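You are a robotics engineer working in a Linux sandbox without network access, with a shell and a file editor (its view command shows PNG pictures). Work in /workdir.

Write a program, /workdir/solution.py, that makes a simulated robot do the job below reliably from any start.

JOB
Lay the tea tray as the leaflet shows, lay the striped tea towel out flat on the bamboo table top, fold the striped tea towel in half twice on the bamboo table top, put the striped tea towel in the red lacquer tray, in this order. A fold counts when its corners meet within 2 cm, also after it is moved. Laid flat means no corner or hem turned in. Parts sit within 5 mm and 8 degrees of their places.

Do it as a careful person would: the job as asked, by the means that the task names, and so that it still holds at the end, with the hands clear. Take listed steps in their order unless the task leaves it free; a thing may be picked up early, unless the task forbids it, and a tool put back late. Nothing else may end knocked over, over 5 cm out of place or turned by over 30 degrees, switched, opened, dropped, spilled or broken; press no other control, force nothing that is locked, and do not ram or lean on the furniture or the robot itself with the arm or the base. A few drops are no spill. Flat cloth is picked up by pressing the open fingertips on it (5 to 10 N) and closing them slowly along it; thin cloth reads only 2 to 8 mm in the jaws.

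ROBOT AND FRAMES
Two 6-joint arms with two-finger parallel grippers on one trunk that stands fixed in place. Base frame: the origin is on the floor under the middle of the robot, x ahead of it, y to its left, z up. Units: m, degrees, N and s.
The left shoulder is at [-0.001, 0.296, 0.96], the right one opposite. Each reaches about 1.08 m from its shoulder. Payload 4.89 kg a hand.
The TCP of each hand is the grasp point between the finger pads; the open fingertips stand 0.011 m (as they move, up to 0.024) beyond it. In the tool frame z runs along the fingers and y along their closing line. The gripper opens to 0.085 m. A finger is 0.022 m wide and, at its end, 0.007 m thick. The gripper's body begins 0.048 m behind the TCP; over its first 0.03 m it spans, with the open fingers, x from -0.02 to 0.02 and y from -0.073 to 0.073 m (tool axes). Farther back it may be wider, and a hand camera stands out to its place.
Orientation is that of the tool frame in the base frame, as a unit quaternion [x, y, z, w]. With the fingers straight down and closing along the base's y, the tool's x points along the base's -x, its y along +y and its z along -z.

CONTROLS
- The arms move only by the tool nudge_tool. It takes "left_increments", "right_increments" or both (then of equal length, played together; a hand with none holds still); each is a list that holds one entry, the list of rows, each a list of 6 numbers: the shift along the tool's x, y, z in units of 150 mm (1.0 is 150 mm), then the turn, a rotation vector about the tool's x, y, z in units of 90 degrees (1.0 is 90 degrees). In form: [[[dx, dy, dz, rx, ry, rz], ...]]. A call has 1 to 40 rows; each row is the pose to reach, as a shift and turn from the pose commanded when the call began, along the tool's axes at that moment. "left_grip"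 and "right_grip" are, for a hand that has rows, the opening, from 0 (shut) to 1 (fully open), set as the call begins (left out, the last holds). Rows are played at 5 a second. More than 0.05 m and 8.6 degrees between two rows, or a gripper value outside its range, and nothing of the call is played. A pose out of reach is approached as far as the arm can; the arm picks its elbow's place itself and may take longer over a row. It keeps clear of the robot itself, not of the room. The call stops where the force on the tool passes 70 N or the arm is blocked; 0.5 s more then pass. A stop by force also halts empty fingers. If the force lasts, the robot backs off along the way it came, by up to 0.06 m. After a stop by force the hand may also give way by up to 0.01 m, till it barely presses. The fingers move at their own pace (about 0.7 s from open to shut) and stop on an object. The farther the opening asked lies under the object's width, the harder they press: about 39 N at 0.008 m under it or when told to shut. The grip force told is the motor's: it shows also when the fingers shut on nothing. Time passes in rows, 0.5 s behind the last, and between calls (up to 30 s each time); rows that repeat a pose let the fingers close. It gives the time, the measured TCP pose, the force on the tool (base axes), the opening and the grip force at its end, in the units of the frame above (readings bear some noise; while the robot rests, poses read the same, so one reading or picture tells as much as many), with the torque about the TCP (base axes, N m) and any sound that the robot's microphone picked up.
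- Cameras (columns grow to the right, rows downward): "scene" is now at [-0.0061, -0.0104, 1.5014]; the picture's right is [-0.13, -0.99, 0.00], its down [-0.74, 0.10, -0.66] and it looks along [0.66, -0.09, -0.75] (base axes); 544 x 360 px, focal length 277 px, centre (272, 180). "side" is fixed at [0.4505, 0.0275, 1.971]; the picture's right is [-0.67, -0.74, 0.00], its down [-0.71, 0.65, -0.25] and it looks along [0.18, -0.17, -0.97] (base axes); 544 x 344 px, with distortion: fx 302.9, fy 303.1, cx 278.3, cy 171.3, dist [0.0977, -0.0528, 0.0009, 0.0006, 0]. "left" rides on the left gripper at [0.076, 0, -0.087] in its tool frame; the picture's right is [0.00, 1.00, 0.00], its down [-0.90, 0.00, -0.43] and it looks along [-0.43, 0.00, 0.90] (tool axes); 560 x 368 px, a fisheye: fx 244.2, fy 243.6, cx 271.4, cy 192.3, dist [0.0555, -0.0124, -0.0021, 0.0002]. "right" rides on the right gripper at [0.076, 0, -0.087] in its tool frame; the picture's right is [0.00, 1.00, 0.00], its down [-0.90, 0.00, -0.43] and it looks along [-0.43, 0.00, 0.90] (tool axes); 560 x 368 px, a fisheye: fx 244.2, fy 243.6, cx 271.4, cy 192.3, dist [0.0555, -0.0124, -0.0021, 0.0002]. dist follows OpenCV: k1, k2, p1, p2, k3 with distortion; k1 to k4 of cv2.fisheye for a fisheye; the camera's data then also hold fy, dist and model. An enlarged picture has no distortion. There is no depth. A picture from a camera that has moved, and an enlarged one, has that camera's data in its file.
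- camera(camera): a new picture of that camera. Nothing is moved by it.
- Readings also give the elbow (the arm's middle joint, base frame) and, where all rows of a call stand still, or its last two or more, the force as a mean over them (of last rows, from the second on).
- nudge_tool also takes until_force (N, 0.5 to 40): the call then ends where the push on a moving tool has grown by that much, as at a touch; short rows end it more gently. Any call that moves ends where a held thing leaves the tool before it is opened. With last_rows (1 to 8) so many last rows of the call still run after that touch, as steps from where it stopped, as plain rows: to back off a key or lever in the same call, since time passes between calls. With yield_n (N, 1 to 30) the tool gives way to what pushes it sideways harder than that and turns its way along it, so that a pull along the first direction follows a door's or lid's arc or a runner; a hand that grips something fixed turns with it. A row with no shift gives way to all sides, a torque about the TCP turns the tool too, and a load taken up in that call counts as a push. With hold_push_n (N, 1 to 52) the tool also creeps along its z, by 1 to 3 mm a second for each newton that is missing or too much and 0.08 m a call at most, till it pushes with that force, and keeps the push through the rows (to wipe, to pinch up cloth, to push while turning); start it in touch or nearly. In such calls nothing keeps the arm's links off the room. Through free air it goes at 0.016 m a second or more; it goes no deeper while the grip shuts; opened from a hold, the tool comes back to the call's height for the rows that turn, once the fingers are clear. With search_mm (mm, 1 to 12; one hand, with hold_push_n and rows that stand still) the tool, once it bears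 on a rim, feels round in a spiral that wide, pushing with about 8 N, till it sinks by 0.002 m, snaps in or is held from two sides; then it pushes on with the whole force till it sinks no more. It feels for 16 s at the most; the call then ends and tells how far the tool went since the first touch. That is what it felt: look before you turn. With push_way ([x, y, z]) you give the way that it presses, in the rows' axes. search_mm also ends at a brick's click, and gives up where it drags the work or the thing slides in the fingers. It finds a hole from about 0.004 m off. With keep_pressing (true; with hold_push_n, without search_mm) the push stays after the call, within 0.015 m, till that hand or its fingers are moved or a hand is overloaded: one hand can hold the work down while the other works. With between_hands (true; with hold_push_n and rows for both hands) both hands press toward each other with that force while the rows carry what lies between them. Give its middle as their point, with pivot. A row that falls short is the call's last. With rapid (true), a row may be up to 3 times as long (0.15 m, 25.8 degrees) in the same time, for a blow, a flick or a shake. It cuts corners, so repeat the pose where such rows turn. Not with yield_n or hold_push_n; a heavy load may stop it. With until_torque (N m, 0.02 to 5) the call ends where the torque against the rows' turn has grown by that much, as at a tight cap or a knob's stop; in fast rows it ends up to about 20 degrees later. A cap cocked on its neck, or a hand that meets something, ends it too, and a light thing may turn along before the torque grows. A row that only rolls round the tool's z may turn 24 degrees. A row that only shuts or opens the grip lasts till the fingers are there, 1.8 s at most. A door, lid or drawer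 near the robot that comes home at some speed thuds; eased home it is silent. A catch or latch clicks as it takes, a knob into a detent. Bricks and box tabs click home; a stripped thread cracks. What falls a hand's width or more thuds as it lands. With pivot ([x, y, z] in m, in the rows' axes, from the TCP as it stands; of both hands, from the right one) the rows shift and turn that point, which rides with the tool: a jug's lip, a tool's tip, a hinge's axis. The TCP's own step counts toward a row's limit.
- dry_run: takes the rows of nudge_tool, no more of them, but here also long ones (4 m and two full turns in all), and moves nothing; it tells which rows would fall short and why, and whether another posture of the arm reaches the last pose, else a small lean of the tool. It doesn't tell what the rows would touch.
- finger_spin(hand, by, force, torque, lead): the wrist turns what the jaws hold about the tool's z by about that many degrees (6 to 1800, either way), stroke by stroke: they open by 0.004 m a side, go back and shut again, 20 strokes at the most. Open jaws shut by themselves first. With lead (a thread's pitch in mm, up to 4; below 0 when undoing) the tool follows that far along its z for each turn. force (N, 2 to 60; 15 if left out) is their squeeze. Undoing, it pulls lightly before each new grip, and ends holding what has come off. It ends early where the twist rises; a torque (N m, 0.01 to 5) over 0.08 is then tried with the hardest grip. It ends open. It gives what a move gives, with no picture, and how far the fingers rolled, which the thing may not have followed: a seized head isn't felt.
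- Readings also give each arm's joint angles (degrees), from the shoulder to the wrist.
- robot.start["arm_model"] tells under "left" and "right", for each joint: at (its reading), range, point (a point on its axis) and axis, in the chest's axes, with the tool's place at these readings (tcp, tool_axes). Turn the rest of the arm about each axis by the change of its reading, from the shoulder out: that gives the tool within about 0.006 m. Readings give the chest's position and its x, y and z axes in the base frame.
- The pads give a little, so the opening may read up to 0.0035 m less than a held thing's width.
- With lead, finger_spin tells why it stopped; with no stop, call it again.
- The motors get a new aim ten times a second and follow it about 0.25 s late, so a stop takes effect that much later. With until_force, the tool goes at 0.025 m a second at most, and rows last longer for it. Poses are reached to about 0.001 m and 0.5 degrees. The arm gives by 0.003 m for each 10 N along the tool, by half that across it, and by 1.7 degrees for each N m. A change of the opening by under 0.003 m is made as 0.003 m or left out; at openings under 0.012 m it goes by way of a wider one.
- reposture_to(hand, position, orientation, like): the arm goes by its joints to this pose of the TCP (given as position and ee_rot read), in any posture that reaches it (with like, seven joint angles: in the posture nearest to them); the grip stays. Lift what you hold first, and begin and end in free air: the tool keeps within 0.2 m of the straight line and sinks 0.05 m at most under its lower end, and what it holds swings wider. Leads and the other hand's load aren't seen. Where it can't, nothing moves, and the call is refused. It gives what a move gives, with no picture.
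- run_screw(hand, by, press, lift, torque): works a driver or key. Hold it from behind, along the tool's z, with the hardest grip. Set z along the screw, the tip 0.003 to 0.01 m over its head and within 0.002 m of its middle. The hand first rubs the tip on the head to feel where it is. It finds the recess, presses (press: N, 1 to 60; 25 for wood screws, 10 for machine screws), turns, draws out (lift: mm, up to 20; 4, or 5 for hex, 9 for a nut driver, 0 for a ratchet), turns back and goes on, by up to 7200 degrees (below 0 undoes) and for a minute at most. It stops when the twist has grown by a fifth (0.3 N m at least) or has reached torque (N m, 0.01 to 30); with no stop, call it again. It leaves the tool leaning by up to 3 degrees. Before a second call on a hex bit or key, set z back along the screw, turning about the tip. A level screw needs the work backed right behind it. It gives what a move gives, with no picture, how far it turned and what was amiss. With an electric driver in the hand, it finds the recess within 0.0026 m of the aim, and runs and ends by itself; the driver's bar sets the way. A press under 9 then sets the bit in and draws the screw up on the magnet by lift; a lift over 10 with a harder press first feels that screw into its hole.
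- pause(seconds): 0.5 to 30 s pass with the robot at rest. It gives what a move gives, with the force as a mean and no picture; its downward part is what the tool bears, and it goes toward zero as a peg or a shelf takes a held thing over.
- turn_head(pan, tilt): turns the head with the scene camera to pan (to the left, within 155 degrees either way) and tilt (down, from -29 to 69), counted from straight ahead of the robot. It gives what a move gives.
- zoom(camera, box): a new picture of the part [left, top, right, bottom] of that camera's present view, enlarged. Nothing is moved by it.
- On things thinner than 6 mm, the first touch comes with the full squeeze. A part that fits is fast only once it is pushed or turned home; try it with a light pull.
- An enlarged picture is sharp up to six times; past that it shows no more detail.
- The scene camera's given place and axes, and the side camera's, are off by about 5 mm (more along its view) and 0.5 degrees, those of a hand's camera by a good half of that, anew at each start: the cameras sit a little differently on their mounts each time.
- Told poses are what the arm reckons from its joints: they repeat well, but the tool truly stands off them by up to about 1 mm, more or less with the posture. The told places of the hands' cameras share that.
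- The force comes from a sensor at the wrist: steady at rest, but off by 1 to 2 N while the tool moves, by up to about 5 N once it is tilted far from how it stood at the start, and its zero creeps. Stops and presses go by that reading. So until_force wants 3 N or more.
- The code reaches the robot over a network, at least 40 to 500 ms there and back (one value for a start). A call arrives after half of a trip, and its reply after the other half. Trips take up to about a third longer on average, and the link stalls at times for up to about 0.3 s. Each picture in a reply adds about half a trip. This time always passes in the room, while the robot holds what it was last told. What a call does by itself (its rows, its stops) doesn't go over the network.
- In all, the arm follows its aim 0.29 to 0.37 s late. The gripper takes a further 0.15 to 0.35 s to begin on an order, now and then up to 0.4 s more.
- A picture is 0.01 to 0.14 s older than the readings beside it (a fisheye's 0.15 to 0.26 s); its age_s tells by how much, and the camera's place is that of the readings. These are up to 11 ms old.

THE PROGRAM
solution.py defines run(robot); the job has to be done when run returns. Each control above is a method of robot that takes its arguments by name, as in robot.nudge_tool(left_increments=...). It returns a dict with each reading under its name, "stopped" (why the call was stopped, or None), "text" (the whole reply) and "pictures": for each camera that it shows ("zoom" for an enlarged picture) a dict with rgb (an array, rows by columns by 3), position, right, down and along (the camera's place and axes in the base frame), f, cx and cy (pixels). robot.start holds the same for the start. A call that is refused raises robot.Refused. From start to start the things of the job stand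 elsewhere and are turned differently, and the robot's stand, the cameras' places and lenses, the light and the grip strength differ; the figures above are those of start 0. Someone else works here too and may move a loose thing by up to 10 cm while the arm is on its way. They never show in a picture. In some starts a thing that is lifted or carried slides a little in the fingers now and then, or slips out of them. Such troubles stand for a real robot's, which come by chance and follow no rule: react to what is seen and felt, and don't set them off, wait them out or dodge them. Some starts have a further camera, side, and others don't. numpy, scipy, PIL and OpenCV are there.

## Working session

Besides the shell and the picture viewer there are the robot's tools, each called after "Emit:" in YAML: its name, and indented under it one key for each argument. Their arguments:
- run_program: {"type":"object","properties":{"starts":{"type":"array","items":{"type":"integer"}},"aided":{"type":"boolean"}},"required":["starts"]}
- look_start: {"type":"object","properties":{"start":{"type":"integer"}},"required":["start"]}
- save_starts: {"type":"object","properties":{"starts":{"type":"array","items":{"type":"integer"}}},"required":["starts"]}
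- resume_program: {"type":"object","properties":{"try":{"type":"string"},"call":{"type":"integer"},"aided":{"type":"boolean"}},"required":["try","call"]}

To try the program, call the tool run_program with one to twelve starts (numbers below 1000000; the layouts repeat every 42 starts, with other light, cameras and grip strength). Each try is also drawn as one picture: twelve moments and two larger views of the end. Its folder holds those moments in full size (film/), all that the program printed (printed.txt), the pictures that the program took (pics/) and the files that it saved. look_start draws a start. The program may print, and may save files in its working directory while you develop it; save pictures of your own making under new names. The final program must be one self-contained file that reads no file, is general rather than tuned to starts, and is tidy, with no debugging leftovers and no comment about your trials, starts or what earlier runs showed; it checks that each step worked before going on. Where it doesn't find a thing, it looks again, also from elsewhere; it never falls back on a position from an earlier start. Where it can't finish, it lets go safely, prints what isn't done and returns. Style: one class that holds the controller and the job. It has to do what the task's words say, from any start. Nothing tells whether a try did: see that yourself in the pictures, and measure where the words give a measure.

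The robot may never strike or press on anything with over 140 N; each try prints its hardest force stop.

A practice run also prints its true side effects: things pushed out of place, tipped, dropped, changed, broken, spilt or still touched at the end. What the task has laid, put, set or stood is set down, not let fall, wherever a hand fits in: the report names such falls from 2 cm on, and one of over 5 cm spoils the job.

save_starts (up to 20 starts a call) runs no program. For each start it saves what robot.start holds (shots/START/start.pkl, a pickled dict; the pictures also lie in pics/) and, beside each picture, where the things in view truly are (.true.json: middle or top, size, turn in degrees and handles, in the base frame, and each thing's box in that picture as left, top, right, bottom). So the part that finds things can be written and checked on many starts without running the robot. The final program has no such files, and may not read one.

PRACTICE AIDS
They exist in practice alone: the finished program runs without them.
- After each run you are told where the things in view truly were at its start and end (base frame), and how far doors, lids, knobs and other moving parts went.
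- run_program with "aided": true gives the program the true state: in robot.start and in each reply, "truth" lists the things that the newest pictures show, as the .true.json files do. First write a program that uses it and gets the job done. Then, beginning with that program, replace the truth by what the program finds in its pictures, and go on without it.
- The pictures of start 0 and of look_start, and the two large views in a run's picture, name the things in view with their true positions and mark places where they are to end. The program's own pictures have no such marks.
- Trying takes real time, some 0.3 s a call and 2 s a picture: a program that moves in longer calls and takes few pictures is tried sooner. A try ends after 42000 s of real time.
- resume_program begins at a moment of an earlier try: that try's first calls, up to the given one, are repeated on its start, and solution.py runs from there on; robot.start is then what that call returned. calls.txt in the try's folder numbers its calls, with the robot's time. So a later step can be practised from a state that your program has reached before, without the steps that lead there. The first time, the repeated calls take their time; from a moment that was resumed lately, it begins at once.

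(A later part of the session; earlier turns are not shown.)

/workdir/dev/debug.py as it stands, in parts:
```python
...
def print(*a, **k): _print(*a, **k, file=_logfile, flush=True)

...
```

```bash
cd /workdir && cat src/60_cloth.py | tail -n +251; cat src/90_run.py
```

```text
        self.carry(self.side_by_side(track + np.outer(aside, Y), span, yaws), speed=0.15)
        self.let_go(HANDS)

    def take_short_edge(self, view):
        """Pinches a corner and the far end of its short edge; gives the yaws that square it up, or None."""
        for hand, tip, along, inward, end in short_edges(view):
            turn = wrap(-90 * SIDE[hand] - heading(along))
            yaws = {h: np.clip(-45 * SIDE[h] - turn, -70, 70) for h in HANDS}
            poses = {hand: self.corner_pose(hand, tip, inward, along, yaws[hand]),
                     OTHER[hand]: self.end_pose(OTHER[hand], *end, yaws[OTHER[hand]])}
            if abs(turn) < 110 and self.can_take(poses):
                self.pinch(poses)
                return {h: np.clip(p[3] + turn, -140, 140) for h, p in poses.items()}
        return None

    def take_edge(self, ends):
        """Pinches both corners of an edge; gives the hands' yaws that square it up."""
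        poses = {h: self.corner_pose(h, *end, -89 * SIDE[h]) for h, end in ends.items()}
        self.pinch(poses)
        return {h: poses[h][3] + wrap(-90 * SIDE[h] - heading(end[1])) for h, end in ends.items()}

    def draw_over_edge(self, yaws):
        """Lets the towel hang in front of the table and draws it in over the edge, which smooths it."""
        edge = vec(self.front, self.lane, TABLE)
        span = self.hang_taut(edge + (0.1, 0, 0.37), TOWEL[1] - 0.03, yaws)
        track = edge + [(-0.05, 0, 0.36), (-0.05, 0, 0.15), (0.06, 0, 0.04), (0.2, 0, 0.025), (0.345, 0, 0.015)]
        self.carry(self.side_by_side(track, span, yaws), speed=0.15)
        self.let_go(HANDS)

    def lay_flat(self, yaws):
        """Lays the towel out toward the robot, lets the held hem unroll over the table's edge and slides it in."""
        edge = vec(self.front, self.lane, TABLE)
        track = [*laying_track(edge + (0.04, 0, 0.02), -X, 0.3, 0.04), edge + (-0.008, 0, 0.018)]
        span = self.hang_taut(edge + (0.25, 0, 0.36), TOWEL[1] - 0.03, yaws)
        self.carry(self.side_by_side([track[0] + 0.03 * Z], span, yaws), speed=0.12, hold=3)
        self.carry(self.side_by_side(track, span, yaws), speed=0.15, hold=1)
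        self.let_go(HANDS)
        poses = {h: self.leaned(h, edge + (0.34, 0.11 * SIDE[h], 0.001), -60 * SIDE[h], opening=0) - pose(0.09 * X)
                 for h in HANDS}
        self.hover(poses, 0)
        self.press(poses, 3)
        self.move({h: [self.shifted(h, 0.08 * X)] for h in HANDS}, speed=0.05, hold=2, hold_push_n=3)
        self.lift_off(HANDS)

    def stroke_out(self, sheet, k, gap):
        """Strokes a curled corner outward with the shut fingertips and presses it down."""
        hand = "left" if k > 1 else "right"
        outward = unit(unit(sheet[k] - sheet[k - 1]) + unit(sheet[k] - sheet[k - 3]))
        corner = self.leaned(hand, vec(sheet[k], TABLE + 0.0042), wrap(heading(outward), 180), opening=0)
        start, end = (corner - pose(vec(inside * outward, 0)) for inside in (0.022 + 2 * gap, 0.006))
        self.rest(OTHER[hand])
        self.hover({hand: start}, 0)
        self.go(hand, start, speed=0.04, hold=2)
        self.go(hand, end, speed=0.02, hold=1)
        self.set_grip([hand], None, hold=10, hold_push_n=6)
        self.lift_off([hand])

    # ---------------------------------------------------------------- folding the towel

    def first_fold(self, sheet):
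        """Pinches the towel at both ends of its middle line and lifts it till the halves hang together.
        They are drawn in over the table's edge, behind fingertips that lean like a brush."""
        ends = {"left": sheet[2:].mean(0) + (0.002, 0), "right": sheet[:2].mean(0) + (0.002, 0)}
        ridge = unit(ends["left"] - ends["right"])
        self.pinch({h: self.pinch_pose(h, ends[h] - 0.02 * SIDE[h] * ridge, heading(ridge), -90 * SIDE[h], 0, CREASE)
                    for h in HANDS}, CREASE)
        span, edge = norm(self.tip("left") - self.tip("right")) - 0.001, vec(self.front, self.lane, TABLE)
        track = ((0.18, 0.19, 0), (-0.06, 0.2, 0), (-0.06, 0.08, 0), (0.04, 0.035, 10), (0.12, 0.02, 25), (0.2, 0.006, BRUSH))
        paths = {h: [self.leaned(h, edge + (x, SIDE[h] * span / 2, z), -90 * SIDE[h], -lean * X[:2], 0)
                     for x, z, lean in track] for h in HANDS}
        self.carry({h: path[:2] for h, path in paths.items()}, speed=0.12, hold=3)
        self.carry({h: path[2:] for h, path in paths.items()}, speed=0.1)
        self.slip_off(HANDS, 0.03 * (Z + X))
        return self.folded(HALVED)

    def slide(self, spot, yaw, track):
        """Presses the open left fingertips on the towel at a spot, and leads them through places and turns."""
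        track = np.vstack([vec(spot, 0), track])
        for tilt in (0, 10, 20):
            path = [tip_pose(vec(x, y, TABLE + 0.005), yaw + turn, tilt * towards(yaw + turn), OPEN)
                    for x, y, turn in track]
            if all(self.possible("left", above(p, 0.03)) for p in path):
                break
        self.rest("right")
        self.hover({"left": path[0]}, OPEN)
        self.press({"left": path[0]}, 4)
        sunk = self.at("left")[2] - path[0][2]
        self.go("left", *(above(p, sunk) for p in path[1:]), speed=0.05, turn=25, hold=1, hold_push_n=4)
        self.lift_off(["left"])

    def turn_to_edge(self, sheet, size, sense, side):
        """Gives the folded towel a quarter turn, and slides it till its near end juts over the table's edge."""
        turn = SLIP * (90 + 90 * sense - heading(sheet[2:].sum(0) - sheet[:2].sum(0)))
        track = ((0.16, self.lane, 0.33), (0.18, self.lane, 0.67), (0.17, side, 1))
        self.slide(sheet.mean(0), -25 - 45 * sense, [(self.front + x, y, share * turn) for x, y, share in track])
        sheet = self.folded(size)
        lengths = norm(sheet[[1, 2]] - sheet[[0, 3]])[:, None]
        for _ in range(3):
            end, turn = sheet[[0, 3]].mean(0), 90 - heading(sheet[3] - sheet[0])
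            self.slide(end + 0.07 * towards(-turn), -turn, [(self.front + 0.069 - JUT, side, turn)])
            sheet = self.folded(size, slack=0.04, blunt=0.04)
            # The jutting end droops, so its corners are reckoned from the far ones.
            sheet[[0, 3]] = sheet[[1, 2]] + lengths * unit(sheet[0] + sheet[3] - sheet[1] - sheet[2])
            if np.abs(sheet[[0, 3], 0] + JUT - self.front).max() < 0.005:
                return sheet
        raise RuntimeError("the towel would not come to lie at the table's edge")

    def scoop_poses(self, hand, side, best, lean, lower=-1):
        """The poses that lead the lower finger down beside a jutting corner, under it, and up with it."""
        for way in best - SIDE[hand] * np.arange(0, 19, 2):
            poses = []
            for inside, height, opening in SCOOPING:
                p = pose((self.front, side - inside * SIDE[hand], TABLE + height), way + 90 * lower, lean * towards(way))
                p = p - pose(axes(p) @ (0, lower * opening / 2, fingertip(opening)))
                hull = p[:3] + hand_hull(opening) @ axes(p).T
                lowest = hull[hull[:, 2] < TABLE + 0.003]
                poses.append(p + pose((self.front - 0.002 - lowest[:, 0].max()) * X))
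            if all(self.possible(hand, p, PINCH) for p in [above(poses[0], 0.06), *poses]):
                return poses
        raise RuntimeError(f"the {hand} hand can't reach under the towel's end")

    def take_fold(self, hand, spot, inward):
        """Shuts the fingers on a fold step by step, so that the inner one stays where it pins all layers."""
        yaw = wrap(heading(inward) + 90, 180)
        poses = {hand: self.leaned(hand, vec(spot + 0.006 * inward, TABLE + 0.002), yaw, 4 * inward, NIP)}
        self.hover(poses, NIP)
        self.press(poses, 4)
        for opening in (0.024, 0.018, 0.012, 0):
            self.go(hand, self.shifted(hand, vec(0.003 * inward, 0)), speed=0.01, grip=opening, hold=3, hold_push_n=4)

    def scoop(self, poses):
        """Takes jutting corners by their faces."""
        self.travel({h: way[0] for h, way in poses.items()}, TABLE + 0.1, grip=SCOOPING[0][2])
        for stage, (_, _, opening) in enumerate(SCOOPING[1:], 1):
            if self.move({h: [way[stage]] for h, way in poses.items()}, speed=0.05, grip=opening, hold=stage - 1):
                raise RuntimeError("a hand was stopped at the table's edge")

    def second_fold(self, sheet):
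        """Takes one end of the towel by its corners and turns it over like a page."""
        sheet = self.turn_to_edge(sheet, HALVED[::-1], -1, self.lane + 0.04)
        corners = {"left": sheet[3], "right": sheet[0]}
        self.scoop({h: self.scoop_poses(h, corner[1], *SCOOP[h]) for h, corner in corners.items()})
        if self.holding() == ["left"]:
            self.take_fold("right", vec(self.front + 0.004, corners["right"][1]), Y[:2])
        if len(self.holding()) < 2:
            raise RuntimeError("the fingers missed the towel's end")
        half, paths = (self.tip("left")[1] - self.tip("right")[1]) / 2 - 0.001, {}
        for hand, (way, lean) in SCOOP.items():
            start = self.tip(hand) - 0.003 * SIDE[hand] * Y
            end = vec(sheet[1:3].mean(0) + SIDE[hand] * half * unit(sheet[2] - sheet[1]), TABLE + 0.006)
            end[0] -= start[0] - corners[hand][0] + 0.004
            held, last = vec(way - 90, lean * towards(way)), vec(TURNED[hand], 0, -BRUSH * SIDE[hand])
            turns = [held + rolled * (last - held) for _, _, rolled in PAGE]
            paths[hand] = [self.leaned(hand, start + share * (end - start) + height * Z, turn[0], turn[1:], 0)
                           for (share, height, _), turn in zip(PAGE, turns)]
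        self.carry(paths, speed=0.1, hold=1)
        self.set_grip(HANDS, 0.02, hold=4)
        self.move({h: [self.shifted(h, (0, 0.03 * SIDE[h], 0.008))] for h in HANDS}, speed=0.05)
        return self.folded(QUARTERED[::-1])

    def slip_off(self, hands, by):
        """Opens the fingers just enough to leave a fold lying, and draws them away."""
        self.move({h: [self.shifted(h, 0.007 * Z)] for h in hands}, speed=0.01, grip=0.022, hold=4)
        self.lift_off(hands, by, speed=0.06)

    def folded(self, size, **tolerances):
        sheet = lies_as(self.survey(), size, **tolerances)
        if sheet is None:
            raise RuntimeError("the fold came out uneven")
        return sheet

    def put_in_tray(self, sheet):
        """Takes the folded towel where its corners meet and draws it low over the rim, so that it never hangs.
        It trails like a cart, and so comes square in the tray at the end of a pull along the diagonal."""
        sheet = self.turn_to_edge(sheet, QUARTERED, 1, self.lane)
        middle, turn = self.find_red_tray()
        self.rest("right")
        self.scoop({"left": self.scoop_poses("left", sheet[3, 1], -45, 40, lower=1)})
        start, yaw = self.tip("left"), self.at("left")[3]
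        goal = vec(middle, TABLE) + rot(Z, turn) @ (0.05, 0.069, 0.013)
        way = vec(towards(43 + turn), 0)
        track = [start, start + (0.03, 0.055, 0.01), np.maximum(goal - 0.24 * way, start + (0.03, 0.075, 0.027)),
                 goal - 0.07 * way + 0.022 * Z, goal]
        axle, path = start[:2] + TRAILING * towards(-40), []
        for spot in np.vstack([np.linspace(a, b, 7)[1:] for a, b in zip(track, track[1:])]):
            axle = spot[:2] + TRAILING * unit(axle - spot[:2])
            swung = yaw + wrap(heading(axle - spot[:2]) + 40)
            path.append(self.leaned("left", spot, swung, BRUSH * towards(swung - 90), 0))
        self.carry({"left": path}, speed=0.06, turn=25, hold=1)
        self.slip_off(["left"], 0.035 * Z + 0.025 * way)
        self.settle_in_tray()

    def settle_in_tray(self):
        """Sees that the towel lies folded within the tray's rim, and slides it to the middle if it doesn't."""
        for _ in range(3):
            middle = self.red_tray[0]
            pic = self.look_down(middle - (0, 0.08), 0.45, 0.25)
            sheet = lies_as(towel_view(pic, middle, 0.2, self.front, RED_FLOOR + 0.004), QUARTERED[::-1])
            if sheet is None:
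                break
            middle, turn = self.red_tray = find_red_tray(pic, middle) or self.find_red_tray()
            if depth_in(self.red_tray, sheet).min() > 0.004:
                return
            spin = turn + 90 - heading(sheet[2:].sum(0) - sheet[:2].sum(0))
            self.slide(sheet.mean(0), 0, [vec(middle, spin)])
        raise RuntimeError("the towel came to lie untidily in the tray")

    # ---------------------------------------------------------------- the job

    def put_towel_away(self):
        self.find_red_tray()
        for lying in ["heaped"] + 5 * ["folded"]:
            try:
                return self.put_in_tray(self.second_fold(self.first_fold(self.spread_towel(lying))))
            except RuntimeError as trouble:
                self.recover(trouble)
        raise RuntimeError("the towel would not stay neatly folded")

    def work(self):
        """Does the steps in their order; where one can't be finished, lets go and says what isn't done."""
        steps = (("finding the table and the tea tray", self.find_workplace, self.put_part_down),
                 ("laying the tea tray", self.lay_tea_tray, self.put_part_down),
                 ("spreading and folding the towel into the red tray", self.put_towel_away, self.put_towel_down),
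                 ("seeing that the tea tray is still laid", self.lay_tea_tray, self.put_part_down))
        troubles = (RuntimeError, self.robot.Refused)
        for number, (_, step, let_go) in enumerate(steps):
            try:
                step()
            except troubles as trouble:
                print(f"Stopped, as {trouble}. Not done: {'; '.join(name for name, _, _ in steps[number:])}.")
                with contextlib.suppress(*troubles):
                    let_go()
                break
        for hand in HANDS if self.tray is not None else ():
            with contextlib.suppress(*troubles):
                self.rest(hand)


def run(robot):
    TeaJob(robot).work()
```

```bash
cd /workdir && cat src/20_vision.py src/30_clothvision.py
```

```text
def project(pic, points):
    """Pixels at which a picture shows points of the base frame."""
    d = np.asarray(points, float) - pic["position"]
    x, y, z = d @ pic["right"], d @ pic["down"], d @ pic["along"]
    if pic.get("model") == "fisheye":
        r = np.maximum(np.hypot(x, y), 1e-9)
        t = np.minimum(np.arctan2(r, z), 1.5)
        scale = t * (1 + sum(k * t ** (2 * i + 2) for i, k in enumerate(pic["dist"]))) / r
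    else:
        scale = 1 / np.maximum(z, 1e-3)
    return np.stack([pic["cx"] + pic["f"] * x * scale,
                     pic["cy"] + pic.get("fy", pic["f"]) * y * scale], -1) - 0.5


def finger_blocks(opening):
    """The fingers and the palm as convex blocks of points, in the tool's axes."""
    sections = finger_sections(opening)
    blocks = [[(a * (x + 0.001), side * y, z + 0.002) for z, x, y0, y1 in pair
               for a in (-1, 1) for y in (y0 - 0.003, y1 + 0.004)]
              for side in (-1, 1) for pair in zip(sections, sections[1:])]
    blocks.append([(x, y, z) for x in (-0.032, 0.034) for y in (-0.04, 0.04) for z in (-0.056, -0.08)])
    return np.array(blocks)


def unhidden(pic, blocks):
    """Mask of the pixels that show the room and not one of the convex blocks."""
    mask = np.ones(pic["rgb"].shape[:2], np.uint8)
    if pic.get("model") == "fisheye":
        mask = cv2.circle(mask * 0, (int(pic["cx"]), int(pic["cy"])), int(1.08 * pic["f"]), 1, -1)
    for block in blocks:
        pixels = np.clip(project(pic, block), -1e4, 1e4)
        cv2.fillConvexPoly(mask, cv2.convexHull(pixels.astype(np.int32)), 0)
    return mask


def wood_colour(rgb, mask):
    """The bamboo's colour in a picture: the reference for all other colours in it."""
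    c = rgb[::3, ::3][mask[::3, ::3] > 0].astype(np.float32) + 1
    r, g, b = c.T
    wood = (r > 70) & (g / r > 0.6) & (g / r < 0.95) & (b / g < 0.8)
    return np.median(c[wood] if wood.sum() > 50 else c, axis=0)


def sample(pic, points):
    """Colours (as multiples of the bamboo's) at a 2-D array of points, and which of them are in view."""
    uv = np.clip(project(pic, points), -1e4, 1e4).astype(np.float32)
    seen = cv2.remap(pic["mask"], uv, None, cv2.INTER_NEAREST) > 0
    return cv2.remap(pic["tone"], uv, None, cv2.INTER_LINEAR, borderMode=cv2.BORDER_REPLICATE), seen


def grid(centre, half, step, z):
    """A level grid of points; its first index runs along x, its second along y."""
    hx, hy = (np.round(np.broadcast_to(half, 2) / step)).astype(int)
    x, y = np.mgrid[-hx:hx + 1, -hy:hy + 1] * step
    return np.stack([x + centre[0], y + centre[1], np.full(x.shape, z)], -1)


def remounted(pic, mount):
    """The picture with its camera shifted (m) and turned (rad) in the camera's own axes."""
    C = np.stack([pic["right"], pic["down"], pic["along"]], 1)
    right, below, along = (C @ cv2.Rodrigues(mount[3:])[0]).T
    return {**pic, "position": pic["position"] + C @ mount[:3], "right": right, "down": below, "along": along}


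def hues(tone):
    """How much greener than red, and how much bluer than green, a colour is than the bamboo."""
    light = np.log(tone + 0.02)
    return light[..., 1] - light[..., 0], light[..., 2] - light[..., 1]


def clay_share(tone):
    green, blue = hues(tone)
    return np.clip((0.5 * blue - green) / 0.22, 0, 1)


def materials(tone):
    green, blue = hues(tone)
    return {"wood": (np.abs(green) < 0.09) & (blue + green < 0.22) & (blue < 0.16),
            "pale": (green > 0.09) & (green < 0.3) & (blue + green > 0.26),
            "teal": (green > 0.31) & (blue > 0.2),
            "clay": (0.5 * blue - green > 0.12) & (green < -0.04),
            "red": green < -0.2}


def disc(radius):
    n = int(np.ceil(radius))
    return (np.hypot(*np.mgrid[-n:n + 1, -n:n + 1]) <= radius).astype(np.uint8)


def grown(mask, radius):
    change = cv2.dilate if radius > 0 else cv2.erode
    return change(mask.astype(np.uint8), disc(abs(radius))) > 0


def largest(mask, weight=None):
    """The connected part of a mask with the most pixels, or the most weight."""
    labels, count = ndimage.label(mask)
    sums = np.bincount(labels[mask if weight is None else mask & weight], minlength=count + 1)
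    return (labels == sums.argmax()) & mask


def round_spots(mask, points, radius, least, allowed=True):
    """Middles of the round patches of that radius in a mask, the clearest first."""
    step = points[1, 0, 0] - points[0, 0, 0]
    kernels = [disc(r / step).astype(np.float32) for r in (0.9 * radius, radius + 0.004, radius + 0.011)]
    inner, near, far = (cv2.filter2D(mask.astype(np.float32), -1, k) for k in kernels)
    score = (inner / kernels[0].sum() - 0.8 * (far - near) / (kernels[2].sum() - kernels[1].sum())) * allowed
    spots = []
    while score.max() > least:
        spots.append(points.reshape(-1, 3)[score.argmax()])
        score[norm(points - spots[-1]) < 1.7 * radius] = 0
    return spots


def fit_ring(pic, guess, radius, shade, reach=0.012):
    """Finds a level ring across which shade(colour) rises outward: its middle and its radius, or None."""
    step = 0.0005
    points = grid(guess, radius + reach + 0.003, step, guess[2])
    tone, seen = sample(pic, points)
    slopes = np.array(np.gradient(cv2.GaussianBlur(shade(tone), (0, 0), 1.2))) * seen
    slopes /= np.hypot(*slopes) + np.percentile(np.hypot(*slopes), 90) + 1e-6
    n = int(radius / step) + 5
    way = np.mgrid[-n:n + 1, -n:n + 1] * step / radius
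    band = np.exp(-((np.hypot(*way) - 1) * radius / 0.0008) ** 2)
    votes = sum(cv2.filter2D(s, -1, w * band) for s, w in zip(slopes, way))
    centre = points.reshape(-1, 3)[np.argmax(np.where(norm(points - guess) < reach, votes, -np.inf))]

    rays, radii = towards(np.arange(0, 360, 3)), radius + np.arange(-0.003, 0.003, 0.0001)
    tone, seen = sample(pic, centre + radii[:, None] * np.c_[rays, np.zeros(len(rays))][:, None])
    rise = ndimage.gaussian_filter(shade(tone), (0.7, 3), order=(0, 1), mode=("wrap", "nearest"))
    usable = seen.all(1) & (rise.max(1) > 0.25 * np.percentile(rise.max(1), 80))
    if usable.mean() < 0.35:
        return None
    A, found = np.c_[rays, np.ones(len(rays))][usable], radii[rise.argmax(1)][usable]
    fit = vec(0, 0, np.median(found))
    for width in (0.001, 0.0006, 0.0004, 0.0003, 0.0003):
        weight = 1 / (1 + ((found - A @ fit) / width) ** 2)
        fit = np.linalg.lstsq(A * weight[:, None], found * weight, rcond=None)[0]
    if np.sum(np.abs(found - A @ fit) < 0.0005) < max(0.3 * len(rays), 0.55 * seen.all(1).sum()):
        return None
    return centre + vec(fit[:2], 0), fit[2]


def towel_view(pic, centre, half, front, height=0.002):
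    """The table from above: its points, and which of them are towel, teal cloth, and in view."""
    points = grid(centre, half, VIEW_STEP, TABLE + height)
    tone, seen = sample(pic, points)
    made = materials(tone)
    teal = grown(grown(made["teal"] & seen & (tone[..., 0] < 0.75), -1), 1)
    green, blue = hues(tone)
    other = (green > 0.08) & (blue > 0.19) & (blue + green > 0.29) & seen & (points[..., 0] > front)
    cloth = grown(grown(teal | other & grown(teal, 11), 2), -2)
    cloth = grown(grown(ndimage.binary_fill_holes(cloth), -1), 1)
    return {"points": points, "towel": largest(cloth, teal), "teal": teal, "seen": seen}


def covered(view):
    """The area that the towel covers, as a share of its whole."""
    return view["towel"].sum() * VIEW_STEP ** 2 / TOWEL.prod()


def extent(view):
    """The towel's greatest length as it lies."""
    return np.ptp(view["points"][view["towel"]][:, :2] @ towards(np.arange(0, 180, 10)).T, axis=0).max()


def outline(view):
    """The towel's outline in even steps, anticlockwise, and where it is the towel's own edge."""
    contours, _ = cv2.findContours(view["towel"].astype(np.uint8), cv2.RETR_EXTERNAL, cv2.CHAIN_APPROX_NONE)
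    if not contours or len(contours[0]) < 60:
        return np.zeros((0, 2)), np.zeros(0, bool)
    j, i = contours[0][:, 0].T
    line = ndimage.gaussian_filter1d(view["points"][i, j, :2], 1.0, axis=0, mode="wrap")
    own = ndimage.binary_erosion(view["seen"], iterations=3)[i, j]
    along = vec(0, np.cumsum(norm(np.diff(line, axis=0))))
    even = np.arange(0, along[-1], VIEW_STEP)
    return np.stack([np.interp(even, along, c) for c in line.T], 1), np.interp(even, along, own) > 0.5


def stripe_heading(view, centre, radius):
    """Which way the stripes run about a point."""
    inside = grown(view["towel"], -3) & (norm(view["points"][..., :2] - centre[:2]) < radius)
    gx, gy = np.gradient(cv2.GaussianBlur(view["teal"].astype(np.float32), (0, 0), 1.5))
    return np.angle(((gx + 1j * gy) ** 2)[inside].sum(), deg=True) / 2 + 90


def find_tips(view):
    """The points of the outline as (tip, inward way, flaw); a true corner lying flat has a flaw under 1.
    The tip is where the hems meet, even if the cloth is curled there."""
    line, own = outline(view)
    before, after = (np.roll(line, k, axis=0) - line for k in (22, -22))
    angles = (heading(before.T) - heading(after.T)) % 360
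    tips, steps = [], np.arange(12, 32)
    for i in np.flatnonzero((angles < 135) & (angles == ndimage.minimum_filter1d(angles, 31, mode="wrap"))):
        arms = [(i + side * steps) % len(line) for side in (-1, 1)]
        if not own[i] or own[np.hstack(arms)].mean() < 0.7:
            continue
        fits = [np.polyfit(steps, line[arm], 1) for arm in arms]
        (a, p), (b, q) = [(unit(slope), start) for slope, start in fits]
        bent = max(norm(np.vander(steps, 2) @ fit - line[arm]).max() for fit, arm in zip(fits, arms))
        meeting = p + a * np.linalg.lstsq(np.c_[a, -b], q - p, rcond=None)[0][0]
        blunt, inward = norm(meeting - line).min(), unit(a + b)
        flaws = (abs((heading(a) - heading(b)) % 360 - 90) / 20, bent / 0.003, blunt / 0.015)
        tips.append((meeting if blunt < 0.014 else line[i], inward, norm(flaws)))
    return tips


def end_of(view, line, way):
    """The towel's outermost point in some way, and the way from there into the cloth."""
    tip = line[np.argmax(line @ way)]
    cloth = view["points"][view["towel"]][:, :2]
    return tip, unit(cloth[norm(cloth - tip) < 0.05].mean(0) - tip)


def plain_length(view, start, way):
    """How far a narrow band runs from a point before it meets a stripe or leaves the cloth."""
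    band = np.arange(0.01, 0.15, VIEW_STEP)[:, None, None] * towards(way) + np.outer((-0.004, 0.004), towards(way + 90))
    cells = np.moveaxis((start + band - view["points"][0, 0, :2]) / VIEW_STEP, -1, 0)
    return VIEW_STEP * np.cumprod(ndimage.map_coordinates(view["teal"], cells, order=0).all(1)).sum()


def short_edges(view):
    """The short edges that lie in the open, the clearest first; no stripe crosses the cloth beside them.
    For each: the hand for its corner, the corner, the ways along it and into the cloth, and its other end."""
    (line, _), edges = outline(view), []
    for tip, middle, flaw in find_tips(view):
        for hand in HANDS:
            along, inward = towards(heading(middle) + 45 * SIDE[hand] * np.array([1, -1]))
            plain = max(plain_length(view, tip + depth * inward, heading(along) + askew)
                        for depth in (0.02, 0.026) for askew in (-8, 0, 8))
            beside = (np.abs((line - tip) @ inward) < 0.07) & (norm(line - tip) < TOWEL[1] + 0.02)
            end = end_of(view, line[beside], along - 0.3 * inward)
            lacking = abs(norm(end[0] - tip) - TOWEL[1])
            if flaw < 2 and plain > 0.07 and lacking < 0.08:
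                edges.append((flaw + 20 * lacking - 10 * plain, hand, tip, along, inward, end))
    return [edge[1:] for edge in sorted(edges, key=lambda edge: edge[0])]


def lies_open(view):
    """Whether most of the towel is spread, with its stripes running across the table's depth."""
    middle = view["points"][view["towel"]].mean(0)
    return covered(view) > 0.65 and abs(wrap(stripe_heading(view, middle, 0.12) - 90, 180)) < 30


def edge_ends(view, way):
    """For each hand, its corner of the edge that faces that way: (tip, way along the hem, way inward)."""
    (line, _), tips, ends = outline(view), find_tips(view), {}
    turn = wrap(stripe_heading(view, line.mean(0), 0.12) - 90, 180)
    for hand in HANDS:
        outward = towards(heading(way + SIDE[hand] * Y) + turn)
        end = line[np.argmax(line @ outward)]
        near = [t for t in tips if norm(t[0] - end) < 0.025 and t[1] @ outward < -0.9]
        tip, inward, _ = min(near + [(end, -outward, 3.0)], key=lambda t: t[2])
        ends[hand] = (tip, *towards(heading(inward) + 45 * SIDE[hand] * way[0] * np.array([1, -1])))
    return ends


def fit_sheet(view):
    """The four corners of the towel as it lies (near right, far right, far left, near left), and the
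    largest distance between its outline and the straight sides, away from the corners."""
    line, own = outline(view)
    if len(line) == 0 or own.mean() < 0.9:
        return None
    box = cv2.boxPoints(cv2.minAreaRect(line.astype(np.float32))).astype(float)
    corners = box[np.argsort(heading((box - box.mean(0)).T))]
    for _ in range(2):
        sides = []
        nearest = side_distances(line, corners).argmin(0)
        for k in range(4):
            if np.sum(nearest == k) < 10:
                return None
            sides.append(cv2.fitLine(1000 * line[nearest == k], cv2.DIST_HUBER, 0, 0.01, 0.001).reshape(2, 2))
        corners = np.array([p + a * np.linalg.lstsq(np.c_[a, -b], q - p, rcond=None)[0][0]
                            for (a, p), (b, q) in zip(np.roll(sides, 1, axis=0), sides)]) / 1000
    plain = line[norm(line - corners[:, None]).min(0) > 0.04]
    return corners, side_distances(plain, corners).min(0).max(initial=0)


def lies_as(view, size, slack=0.016, blunt=0.013):
    """The towel's corners if it covers a neat rectangle of that size (along x, along y), else None."""
    sheet, uneven = fit_sheet(view) or (None, np.inf)
    if uneven > slack or corner_gaps(view, sheet).max() > blunt:
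        return None
    excess = norm(np.roll(sheet, -1, axis=0) - sheet) - np.tile(size, 2)
    return sheet if -slack < excess.min() and excess.max() < 0.012 else None


def corner_gaps(view, sheet):
    """How far the cloth stays from each corner; a curled one leaves a gap."""
    return norm(outline(view)[0] - sheet[:, None]).min(1)


def side_distances(points, corners):
    sides = (np.roll(corners, -1, axis=0) - corners)[:, None]
    offsets = points - corners[:, None]
    share = np.clip((offsets * sides).sum(-1) / (sides ** 2).sum(-1), 0, 1)
    return norm(offsets - share[..., None] * sides)


def find_red_tray(pic, centre):
    """The red tray's middle and the heading of its length, or None."""
    points = grid(centre, 0.35, VIEW_STEP, TABLE + RED_RIM)
    tone, seen = sample(pic, points)
    red = largest(grown(grown(grown(materials(tone)["red"] & seen, 3), -6), 3))
    if red.sum() < 0.25 * RED_TRAY.prod() / VIEW_STEP ** 2:
        return None
    middle, size, angle = cv2.minAreaRect(points[red][:, :2].astype(np.float32))
    if np.abs(np.sort(size)[::-1] - RED_TRAY).max() > 0.015:
        return None
    return np.array(middle), wrap(angle + 90 * (size[0] < size[1]), 180)


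def depth_in(red_tray, points):
    """How far inside the red tray's outline points lie."""
    middle, turn = red_tray
    return (RED_TRAY / 2 - np.abs((points[..., :2] - middle) @ rot(Z, turn)[:2, :2])).min(-1)
```

```bash
cd /workdir && cat src/40_ctrl.py; sed -n 1,70p src/50_tea.py
```

```text
class TeaJob:
    """The controller and the job. A step that can't be done raises RuntimeError."""

    def __init__(self, robot):
        self.robot = robot
        self.first = self.now = robot.start
        chest = np.array(robot.start["chest position"])
        self.arm = {h: arm_chain(robot.start["arm_model"][h], chest) for h in HANDS}
        self.mount = {h: np.zeros(6) for h in HANDS}
        self.wall = None
        self.front = None
        self.back = None
        self.tray = None
        self.seated = {}
        self.red_tray = None
        self.lane = None

    # ---------------------------------------------------------------- moving

    def call(self, name, **arguments):
        reply = getattr(self.robot, name)(**arguments)
        if "left_position" in reply:
            self.now = reply
        return reply

    def frame(self, hand):
        return np.array(self.now[hand + "_position"]), Rotation.from_quat(self.now[hand + "_ee_rot"]).as_matrix()

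    def at(self, hand):
        return pose_of(*self.frame(hand))

    def tip(self, hand):
        tcp, R = self.frame(hand)
        return tcp + fingertip(self.opening(hand)) * R[:, 2]

    def opening(self, hand):
        return self.now[hand + "_gripper_width"]

    def joints(self, hand):
        return np.array(self.now[hand + "_joint angles"])[self.arm[hand]["keep"]]

    def posture(self, hand, p):
        """The joint angles at a pose; None if it is out of reach."""
        arm = self.arm[hand]
        seed = arm["at"].copy()
        seed[-1] += np.sign(arm["axis"][-1][2]) * (p[3] - pose_of(arm["tcp"], arm["axes"])[3])
        return inverse(arm, p, seed)

    def gap_between(self, poses):
        """How far the two arms stay from each other at their poses."""
        a, b = (np.vstack([arm_balls(self.arm[h], self.posture(h, p)),
                           np.pad(p[:3] + hand_hull(PINCH) @ axes(p).T, ((0, 0), (0, 1)))]) for h, p in poses.items())
        return (norm(a[:, None, :3] - b[:, :3]) - a[:, 3:] - b[:, 3]).min()

    def wall_room(self, hand, p, opening=OPEN):
        """How far arm and hand stay from the wall at a pose; None if it is out of reach."""
        arm, joints = self.arm[hand], self.posture(hand, p)
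        if joints is None:
            return None
        if self.wall is None:
            return np.inf
        points = forward(arm, joints)[2]
        if (points[4, ::2] < TRUNK).all() or norm(points[4] - self.arm[OTHER[hand]]["point"][0]) < SHOULDER_ROOM:
            return None
        return min((points[2:, 1] - LINK_RADII).min(), (p[:3] + hand_hull(opening) @ axes(p).T)[:, 1].min()) - self.wall

    def possible(self, hand, p, opening=OPEN, margin=WALL_MARGIN):
        room = self.wall_room(hand, p, opening)
        return room is not None and room >= margin

    def leaned(self, hand, spot, yaw=0.0, lean=(0.0, 0.0), opening=OPEN):
        """A pose with the fingertips at a spot, leaning as little more as reach and wall require."""
        outward = unit(spot[:2] - self.arm[hand]["point"][0][:2])
        more = [d * way for d in range(5, 61, 5) for way in (outward, -Y[:2], unit(outward - Y[:2]), -outward)]
        for extra in [np.zeros(2)] + more:
            p = tip_pose(spot, yaw, lean + extra, opening)
            if self.possible(hand, p, opening):
                return p
        raise RuntimeError(f"the {hand} hand can't reach {np.round(spot, 2)}")

    def move(self, paths, speed=0.22, turn=38.0, grip=None, hold=0, **options):
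        """Leads one or both hands through lists of poses; tells why they were stopped, or None."""
        knots = {h: np.vstack([self.at(h), path]) for h, path in paths.items()}
        seconds = 1e-3
        for k in knots.values():
            d = np.diff(k, axis=0)
            swing = np.hypot(d[:, 3], norm(d[:, 4:])) + 0.3 * np.minimum(np.abs(d[:, 3]), norm(d[:, 4:]))
            seconds = np.maximum(seconds, np.maximum(norm(d[:, :3]) / speed, swing / turn))
        times = vec(0, np.cumsum(seconds))
        count = int(np.ceil(times[-1] * 5))
        steps = np.ones(1) if times[-1] < 0.1 else vec(0.5, np.ones(count - 1), 0.5)
        moments = np.cumsum(vec(steps, np.zeros(hold))) / steps.sum() * times[-1]
        rows = {h: np.stack([np.interp(moments, times, c) for c in k.T], 1) for h, k in knots.items()}
        return self.play(rows, grip, **options)

    def play(self, rows, grip=None, **options):
        for hand, poses in rows.items():
            limit = min(0.002, (self.wall_room(hand, self.at(hand), self.opening(hand)) or 0) - 0.002)
            rooms = [self.wall_room(hand, p, self.opening(hand)) for p in poses[::-3]]
            if any(room is not None and room < limit for room in rooms):
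                raise RuntimeError(f"the {hand} arm's way leads into the wall")
        count = len(next(iter(rows.values())))
        for part in np.array_split(np.arange(count), int(np.ceil(count / 40))):
            arguments = dict(options)
            for hand, poses in rows.items():
                tcp, R = self.frame(hand)
                arguments[hand + "_increments"] = [[
                    vec((p[:3] - tcp) @ R / 0.15, rotvec(R.T @ axes(p)) / (np.pi / 2)).tolist() for p in poses[part]]]
                if grip is not None:
                    arguments[hand + "_grip"] = float(np.clip(grip / OPEN, 0, 1))
            stopped = self.call("nudge_tool", **arguments)["stopped"]
            if stopped:
                return stopped
            if not options and any(norm((self.at(h) - poses[part[-1]])[:3]) > 0.025 for h, poses in rows.items()):
                return "out of reach"
        return None

    def go(self, hand, *path, **how):
        return self.move({hand: path}, **how)

    def shifted(self, hand, by):
        return self.at(hand) + vec(by, 0, 0, 0)

    def set_grip(self, hands, opening, **how):
        return self.move({h: [self.at(h)] for h in hands}, grip=opening, **how)

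    # ---------------------------------------------------------------- looking

    def look(self, hand, at=None, radius=None):
        """A picture from a hand's camera; with a point and a radius, an enlarged one of that spot."""
        tcp, R = self.frame(hand)
        if at is None:
            pic = self.call("camera", camera=hand)["pictures"][hand]
        else:
            pic = self.call("zoom", camera=hand, box=self.zoom_box(hand, at, radius))["pictures"]["zoom"]
        pic = remounted(pic, self.mount[hand])
        ahead = [b for b in self.arm_blocks(OTHER[hand]) if ((b - pic["position"]) @ pic["along"]).min() > 0.02]
        pic["mask"] = unhidden(pic, [*(tcp + finger_blocks(self.opening(hand)) @ R.T), *ahead])
        pic["tone"] = (pic["rgb"].astype(np.float32) + 1) / wood_colour(pic["rgb"], pic["mask"])
        return pic

    def arm_blocks(self, hand):
        tcp, R = self.frame(hand)
        hull = hand_hull(self.opening(hand))
        ball = [vec(np.cos(up) * towards(a), np.sin(up)) for a in range(0, 360, 45) for up in (-1, 0, 1)]
        return [*(tcp + finger_blocks(self.opening(hand)) @ R.T), tcp + hull[hull[:, 2] < -0.069] @ R.T,
                *(b[:3] + 1.1 * b[3] * np.array(ball) for b in arm_balls(self.arm[hand], self.joints(hand)))]

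    def zoom_box(self, hand, at, radius):
        first, (tcp, R) = self.first, self.frame(hand)
        wide = first["pictures"][hand]
        spot = first[hand + "_position"] + Rotation.from_quat(first[hand + "_ee_rot"]).apply((at - tcp) @ R)
        size = np.array(wide["rgb"].shape[1::-1])
        half = np.clip(wide["f"] * np.arctan(radius / norm(spot - wide["position"])), 35, size[1] / 2)
        middle = np.clip(project(wide, spot), half, size - half)
        return [int(v) for v in vec(middle - half, middle + half)]

    # ---------------------------------------------------------------- the workplace

    def off_wall(self, hand, p, opening=OPEN):
        """The pose, moved away from the wall if it lies too near it."""
        for _ in range(3):
            room = self.wall_room(hand, p, opening)
            if room is None or room > WALL_MARGIN / 2:
                break
            p = p + vec(0, WALL_MARGIN - room, 0, 0, 0, 0)
        return p

    def in_reach(self, hand, p):
        """The pose, leaning as little more as the arm's reach requires."""
        outward = unit(p[:2] - self.arm[hand]["point"][0][:2])
        leaning = (p + vec(0, 0, 0, 0, more * outward) for more in sorted(range(-40, 41, 5), key=abs))
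        return next((q for q in leaning if self.wall_room(hand, q) is not None), p)

    def route(self, hand, target, height=TRAVEL):
        """A way for an empty hand: up to a safe height, across, and down."""
        ends = [self.in_reach(hand, vec(p[:2], max(p[2], height), p[3:])) for p in (self.at(hand), target)]
        across = [self.off_wall(hand, self.in_reach(hand, p), self.opening(hand)) for p in np.linspace(*ends, 7)[1:-1]]
        return [ends[0], *across, ends[1], target]

    def travel(self, targets, height=TRAVEL, **how):
        stopped = self.move({h: self.route(h, p, height) for h, p in targets.items()}, hold=1, **how)
        if stopped:
            raise RuntimeError(f"a hand was stopped on its way ({stopped})")

    def find_workplace(self):
        """Finds the table's edges, the leaflet and the tea tray, and how the right camera sits."""
        self.travel({"left": LEFT_REST, "right": pose((0.6, -0.3, 1.1))})
        for x, y in ((0.6, -0.3), (0.5, -0.3), (0.7, -0.3), (0.55, -0.2)):
            self.travel({"right": self.leaned("right", vec(x, y, 1.1))})
            self.front, self.wall = find_table(self.look("right"))
            if self.front is not None and self.wall is not None:
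                break
        else:
            raise RuntimeError("the table's edges were not found")
        for attempt in range(4):
            pic = self.overview(attempt)
            tray = find_tea_tray(pic)
            views = [] if tray is None else [self.view_tray(tray, yaw) for yaw in (-75, 0, 75)]
            fitted = views and fit_mount(views, tray)
            if fitted:
                self.mount["right"], self.tray = fitted
                pic = remounted(pic, self.mount["right"])
                self.front, self.wall = (old if new is None else new
                                         for old, new in zip((self.front, self.wall), find_table(pic)))
                self.back = find_leaflet(pic, self.tray[0] + TRAY_HALF[1])
                return
        raise RuntimeError("the tea tray was not found")

    def view_tray(self, tray, yaw):
        spot = on_tray(tray, (0.015, 0), TRAY_TOP)[0]
        self.travel({"right": self.leaned("right", spot + vec(0.03 * towards(yaw), 0.15), yaw)}, grip=OPEN)
        return self.look("right", spot, 0.12)

    def overview(self, attempt=0):
        """A picture of the table's right half, each further attempt from another place."""
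        offset = ((0, 0), (-0.04, 0.12), (0.04, -0.05), (0, 0.25))[attempt % 4]
        self.travel({"right": self.leaned("right", vec(vec(self.front + 0.2, self.wall + 0.26) + offset, 1.07))},
                    grip=OPEN)
        return self.look("right")

    def sightings(self, pic):
        return find_parts(pic, vec(self.front, self.back - 0.02, self.wall, self.wall + 0.9))

    def loose_parts(self, pic):
        """The parts that aren't seated, each with its foot on the table, on the tray or in a recess."""
```

```bash
cd /workdir && grep -n "def find_leaflet" -A22 src/25_teavision.py; grep -n "def fixtures" -A16 src/50_tea.py; grep -n "self.back" src/*.py; python3 - <<'E'
import json,glob
for s in range(32):
    fs=glob.glob(f'shots/{s}/pics/*.true.json')
    things={}
    for f in fs:
        d=json.load(open(f))
        for t in (d if isinstance(d,list) else d.get('things',d)):
            things[t['name']]=t
    if s==0: print(things.keys()); print([ (k,v) for k,v in things.items() if 'leaf' in k])
E
```

```text
167:def find_leaflet(pic, behind):
168-    """The x at which the leaflet begins, seen in a picture that shows the table beyond x = behind."""
169-    points = grid((behind + 0.1, pic["position"][1]), (0.1, 0.4), 0.002, TABLE)
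170-    tone, seen = sample(pic, points)
171-    made = materials(tone)
172-    paper = grown(grown(made["pale"] & seen & ~grown(made["teal"], 8), -2), 2)
173-    paper &= np.maximum.accumulate(made["wood"] & seen, axis=0)
174-    return points[paper.sum(1) > 8, 0, 0].min(initial=behind + 0.08)
175-
176-
177-def map_points():
178-    return grid((0.7, -0.15), (0.5, 0.7), MAP_STEP, TABLE)
179-
180-
181-def map_height(heights, points):
182-    """What a height map holds at some points."""
183-    cells = np.round((points[..., :2] - (0.2, -0.85)) / MAP_STEP).astype(int)
184-    return heights[tuple(np.moveaxis(np.clip(cells, 0, np.array(heights.shape) - 1), -1, 0))]
185-
186-
187-def widened(heights, by):
188-    return cv2.dilate(heights, disc(by / MAP_STEP))
189-
85:    def fixtures(self, loose=()):
86-        """How high the tea tray, the leaflet, the seated parts and some loose ones stand."""
87-        points = map_points()
88-        layers = [TRAY_TOP * self.over_tea_tray(points), np.clip(2 * (points[..., 0] - self.back), 0, 0.3)]
89-        for kind, foot in [*loose, *((PLACES[slot][0], foot) for slot, foot in self.seated.items())]:
90-            top = foot[2] - TABLE + PARTS[kind]["height"]
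91-            layers.append(top * (norm(points[..., :2] - foot[:2]) < PARTS[kind]["radius"]))
92-        for middle, radius in teapot_limbs(self.seated[0], self.tray[2]) if 0 in self.seated else []:
93-            layers.append((middle[2] + radius - TABLE) * (norm(points[..., :2] - middle[:2]) < radius))
94-        return TABLE + np.max(layers, axis=0)
95-
96-    def height_map(self, pic, without):
97-        """How high things stand on the table, leaving out the part whose foot is given."""
98-        points = map_points()
99-        tone, seen = sample(pic, points)
100-        made = materials(tone)
101-        teal = grown(made["teal"] & seen & (points[..., 0] > self.front), -1)
src/40_ctrl.py:14:        self.back = None
src/50_tea.py:50:                self.back = find_leaflet(pic, self.tray[0] + TRAY_HALF[1])
src/50_tea.py:67:        return find_parts(pic, vec(self.front, self.back - 0.02, self.wall, self.wall + 0.9))
src/50_tea.py:88:        layers = [TRAY_TOP * self.over_tea_tray(points), np.clip(2 * (points[..., 0] - self.back), 0, 0.3)]
dict_keys(['clay teapot', 'teapot lid', 'small tea cup', 'striped tea towel', 'bamboo table top', 'towel tray', 'red lacquer tray'])
[]
```

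```bash
cd /workdir && cat dev/hooks.py dev/e9.py dev/mk.sh; cat dev/sv2.py; ls runs | tail -30
```

```text
V={}; LIMIT=4800
trace('lower_part','take_part','set_part_down','locate','inspect_tray','hang_taut','take_ends','lay_doubled','take_short_edge','take_edge','draw_over_edge','lay_flat','stroke_out','take_outermost','take_fold','put_towel_down','put_in_tray','settle_in_tray','find_red_tray','lay_tea_tray')
_brief=brief
def brief(v): return 'view' if isinstance(v,dict) and 'towel' in v else _brief(v)
def carry(s,*a,**k):
    try: TeaJob.carry(s,*a,**k)
    finally: s.snap('carry')
def pinch(s,p,*a,**k):
    n=s.n
    try: TeaJob.pinch(s,p,*a,**k)
    finally: s.log('pinch',brief(p),'retry' if s.n-n>5+5*k.get('layered',0) else '',[s.opening(h) for h in p])
    if 'layered' in k or 'force' in k: peek(s,'pinched',list(p),.06)
def slip_off(s,hands,by):
    peek(s,'laid',hands,.09); TeaJob.slip_off(s,hands,by)
def survey(s,*a):
    old,s.tag=s.tag,'survey'; v=TeaJob.survey(s,*a); s.tag=old; return v
Dev.carry=carry; Dev.pinch=pinch; Dev.survey=survey; Dev.slip_off=slip_off; _lies=lies_as
def lies_as(view,size,*tol,**k):
    r=fit_sheet(view); ok=_lies(view,size,*tol,**k); S.cloth('check%d'%round(np.log2(TOWEL.prod()/size.prod())))
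    S.log('SHEET',ok is not None,r and (np.round(1000*norm(r[0]-np.roll(r[0],-1,0))).tolist(),brief(r[1]),np.round(1000*norm(outline(view)[0]-r[0][:,None]).min(1)).tolist()),'area %.3f'%(view['towel'].sum()*VIEW_STEP**2/size.prod())); checkpoint(S)
    if time.time()-S.t0>LIMIT and size.prod()>.1: raise KeyError('time')
    return ok
def peek(s,tag,hands=('right',),r=.07):
    old,s.tag=s.tag,tag
    for h in hands: s.look(h,s.tip(h),r)
    s.tag=old; s.cloth(tag); s.log('   tips',[np.round(1000*(s.tip(h)-(s.front,s.wall,TABLE))).tolist() for h in HANDS],[s.now[h+'_force'] for h in HANDS])
def meet(s,tag):
    c=np.array(s.truth['striped tea towel'][0]['own_corners']); d=norm(c[:,None]-c)[np.triu_indices(4,1)]
    s.log('MEET',tag,np.round(1000*d).astype(int).tolist())
def scoop(s,c):
    try: TeaJob.scoop(s,c)
    finally: peek(s,'faces',list(c),.06)
Dev.scoop=scoop
def take_fold(s,h,*a):
    TeaJob.take_fold(s,h,*a); s.log('NIP',h,s.opening(h)); peek(s,'pinched',[h],.06)
Dev.take_fold=take_fold
def run(robot):
    global S
    s=S=Dev(robot)
    try:
        s.work(); s.log('END')
        if time.time()-s.t0<3000:
            s.put_in_tray(s.second_fold(s.first_fold(s.spread_towel('folded')))); s.log('END')
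    except Exception: print(traceback.format_exc())
cd /workdir; cat src/[0-8]*.py dev/debug.py dev/hooks.py $1 > solution.py; python3 -c "import ast;ast.parse(open('solution.py').read())"
# rectified surveys: sv2.py cols run_start:n,n,n ...
exec(open('/workdir/dev/util.py').read())
ims=[];names=[]
for spec in sys.argv[2:]:
    r,ns=spec.split(':'); d='/workdir/runs/'+r.replace('_','_start'); s=pickle.load(open(sorted(glob.glob(d+'/state*.pkl'))[0],'rb')); F=s['front']
    for n in ns.split(','):
        p=lookpic(f'{d}/look{int(n):03d}.pkl'); v=towel_view(p,vec(F+.19,s['lane']+.02),(.22,.21),F)
        ims.append(drawview(p,v,[],p['truth']['striped tea towel'][0]['own_corners'] if 'striped tea towel' in p['truth'] else None)); names.append(r[4:]+':'+n)
montage(ims,'view/m.jpg',int(sys.argv[1]),1.1,names)
034_start10
034_start13
034_start17
034_start19
034_start21
034_start24
034_start26
034_start29
034_start3
034_start5
034_start8
035_start0
035_start10
035_start13
035_start17
035_start19
035_start21
035_start24
035_start26
035_start29
035_start3
035_start5
035_start8
036_start21
037_start3
038_start3
039_start21
040_start3
041_start3
042_start3
```

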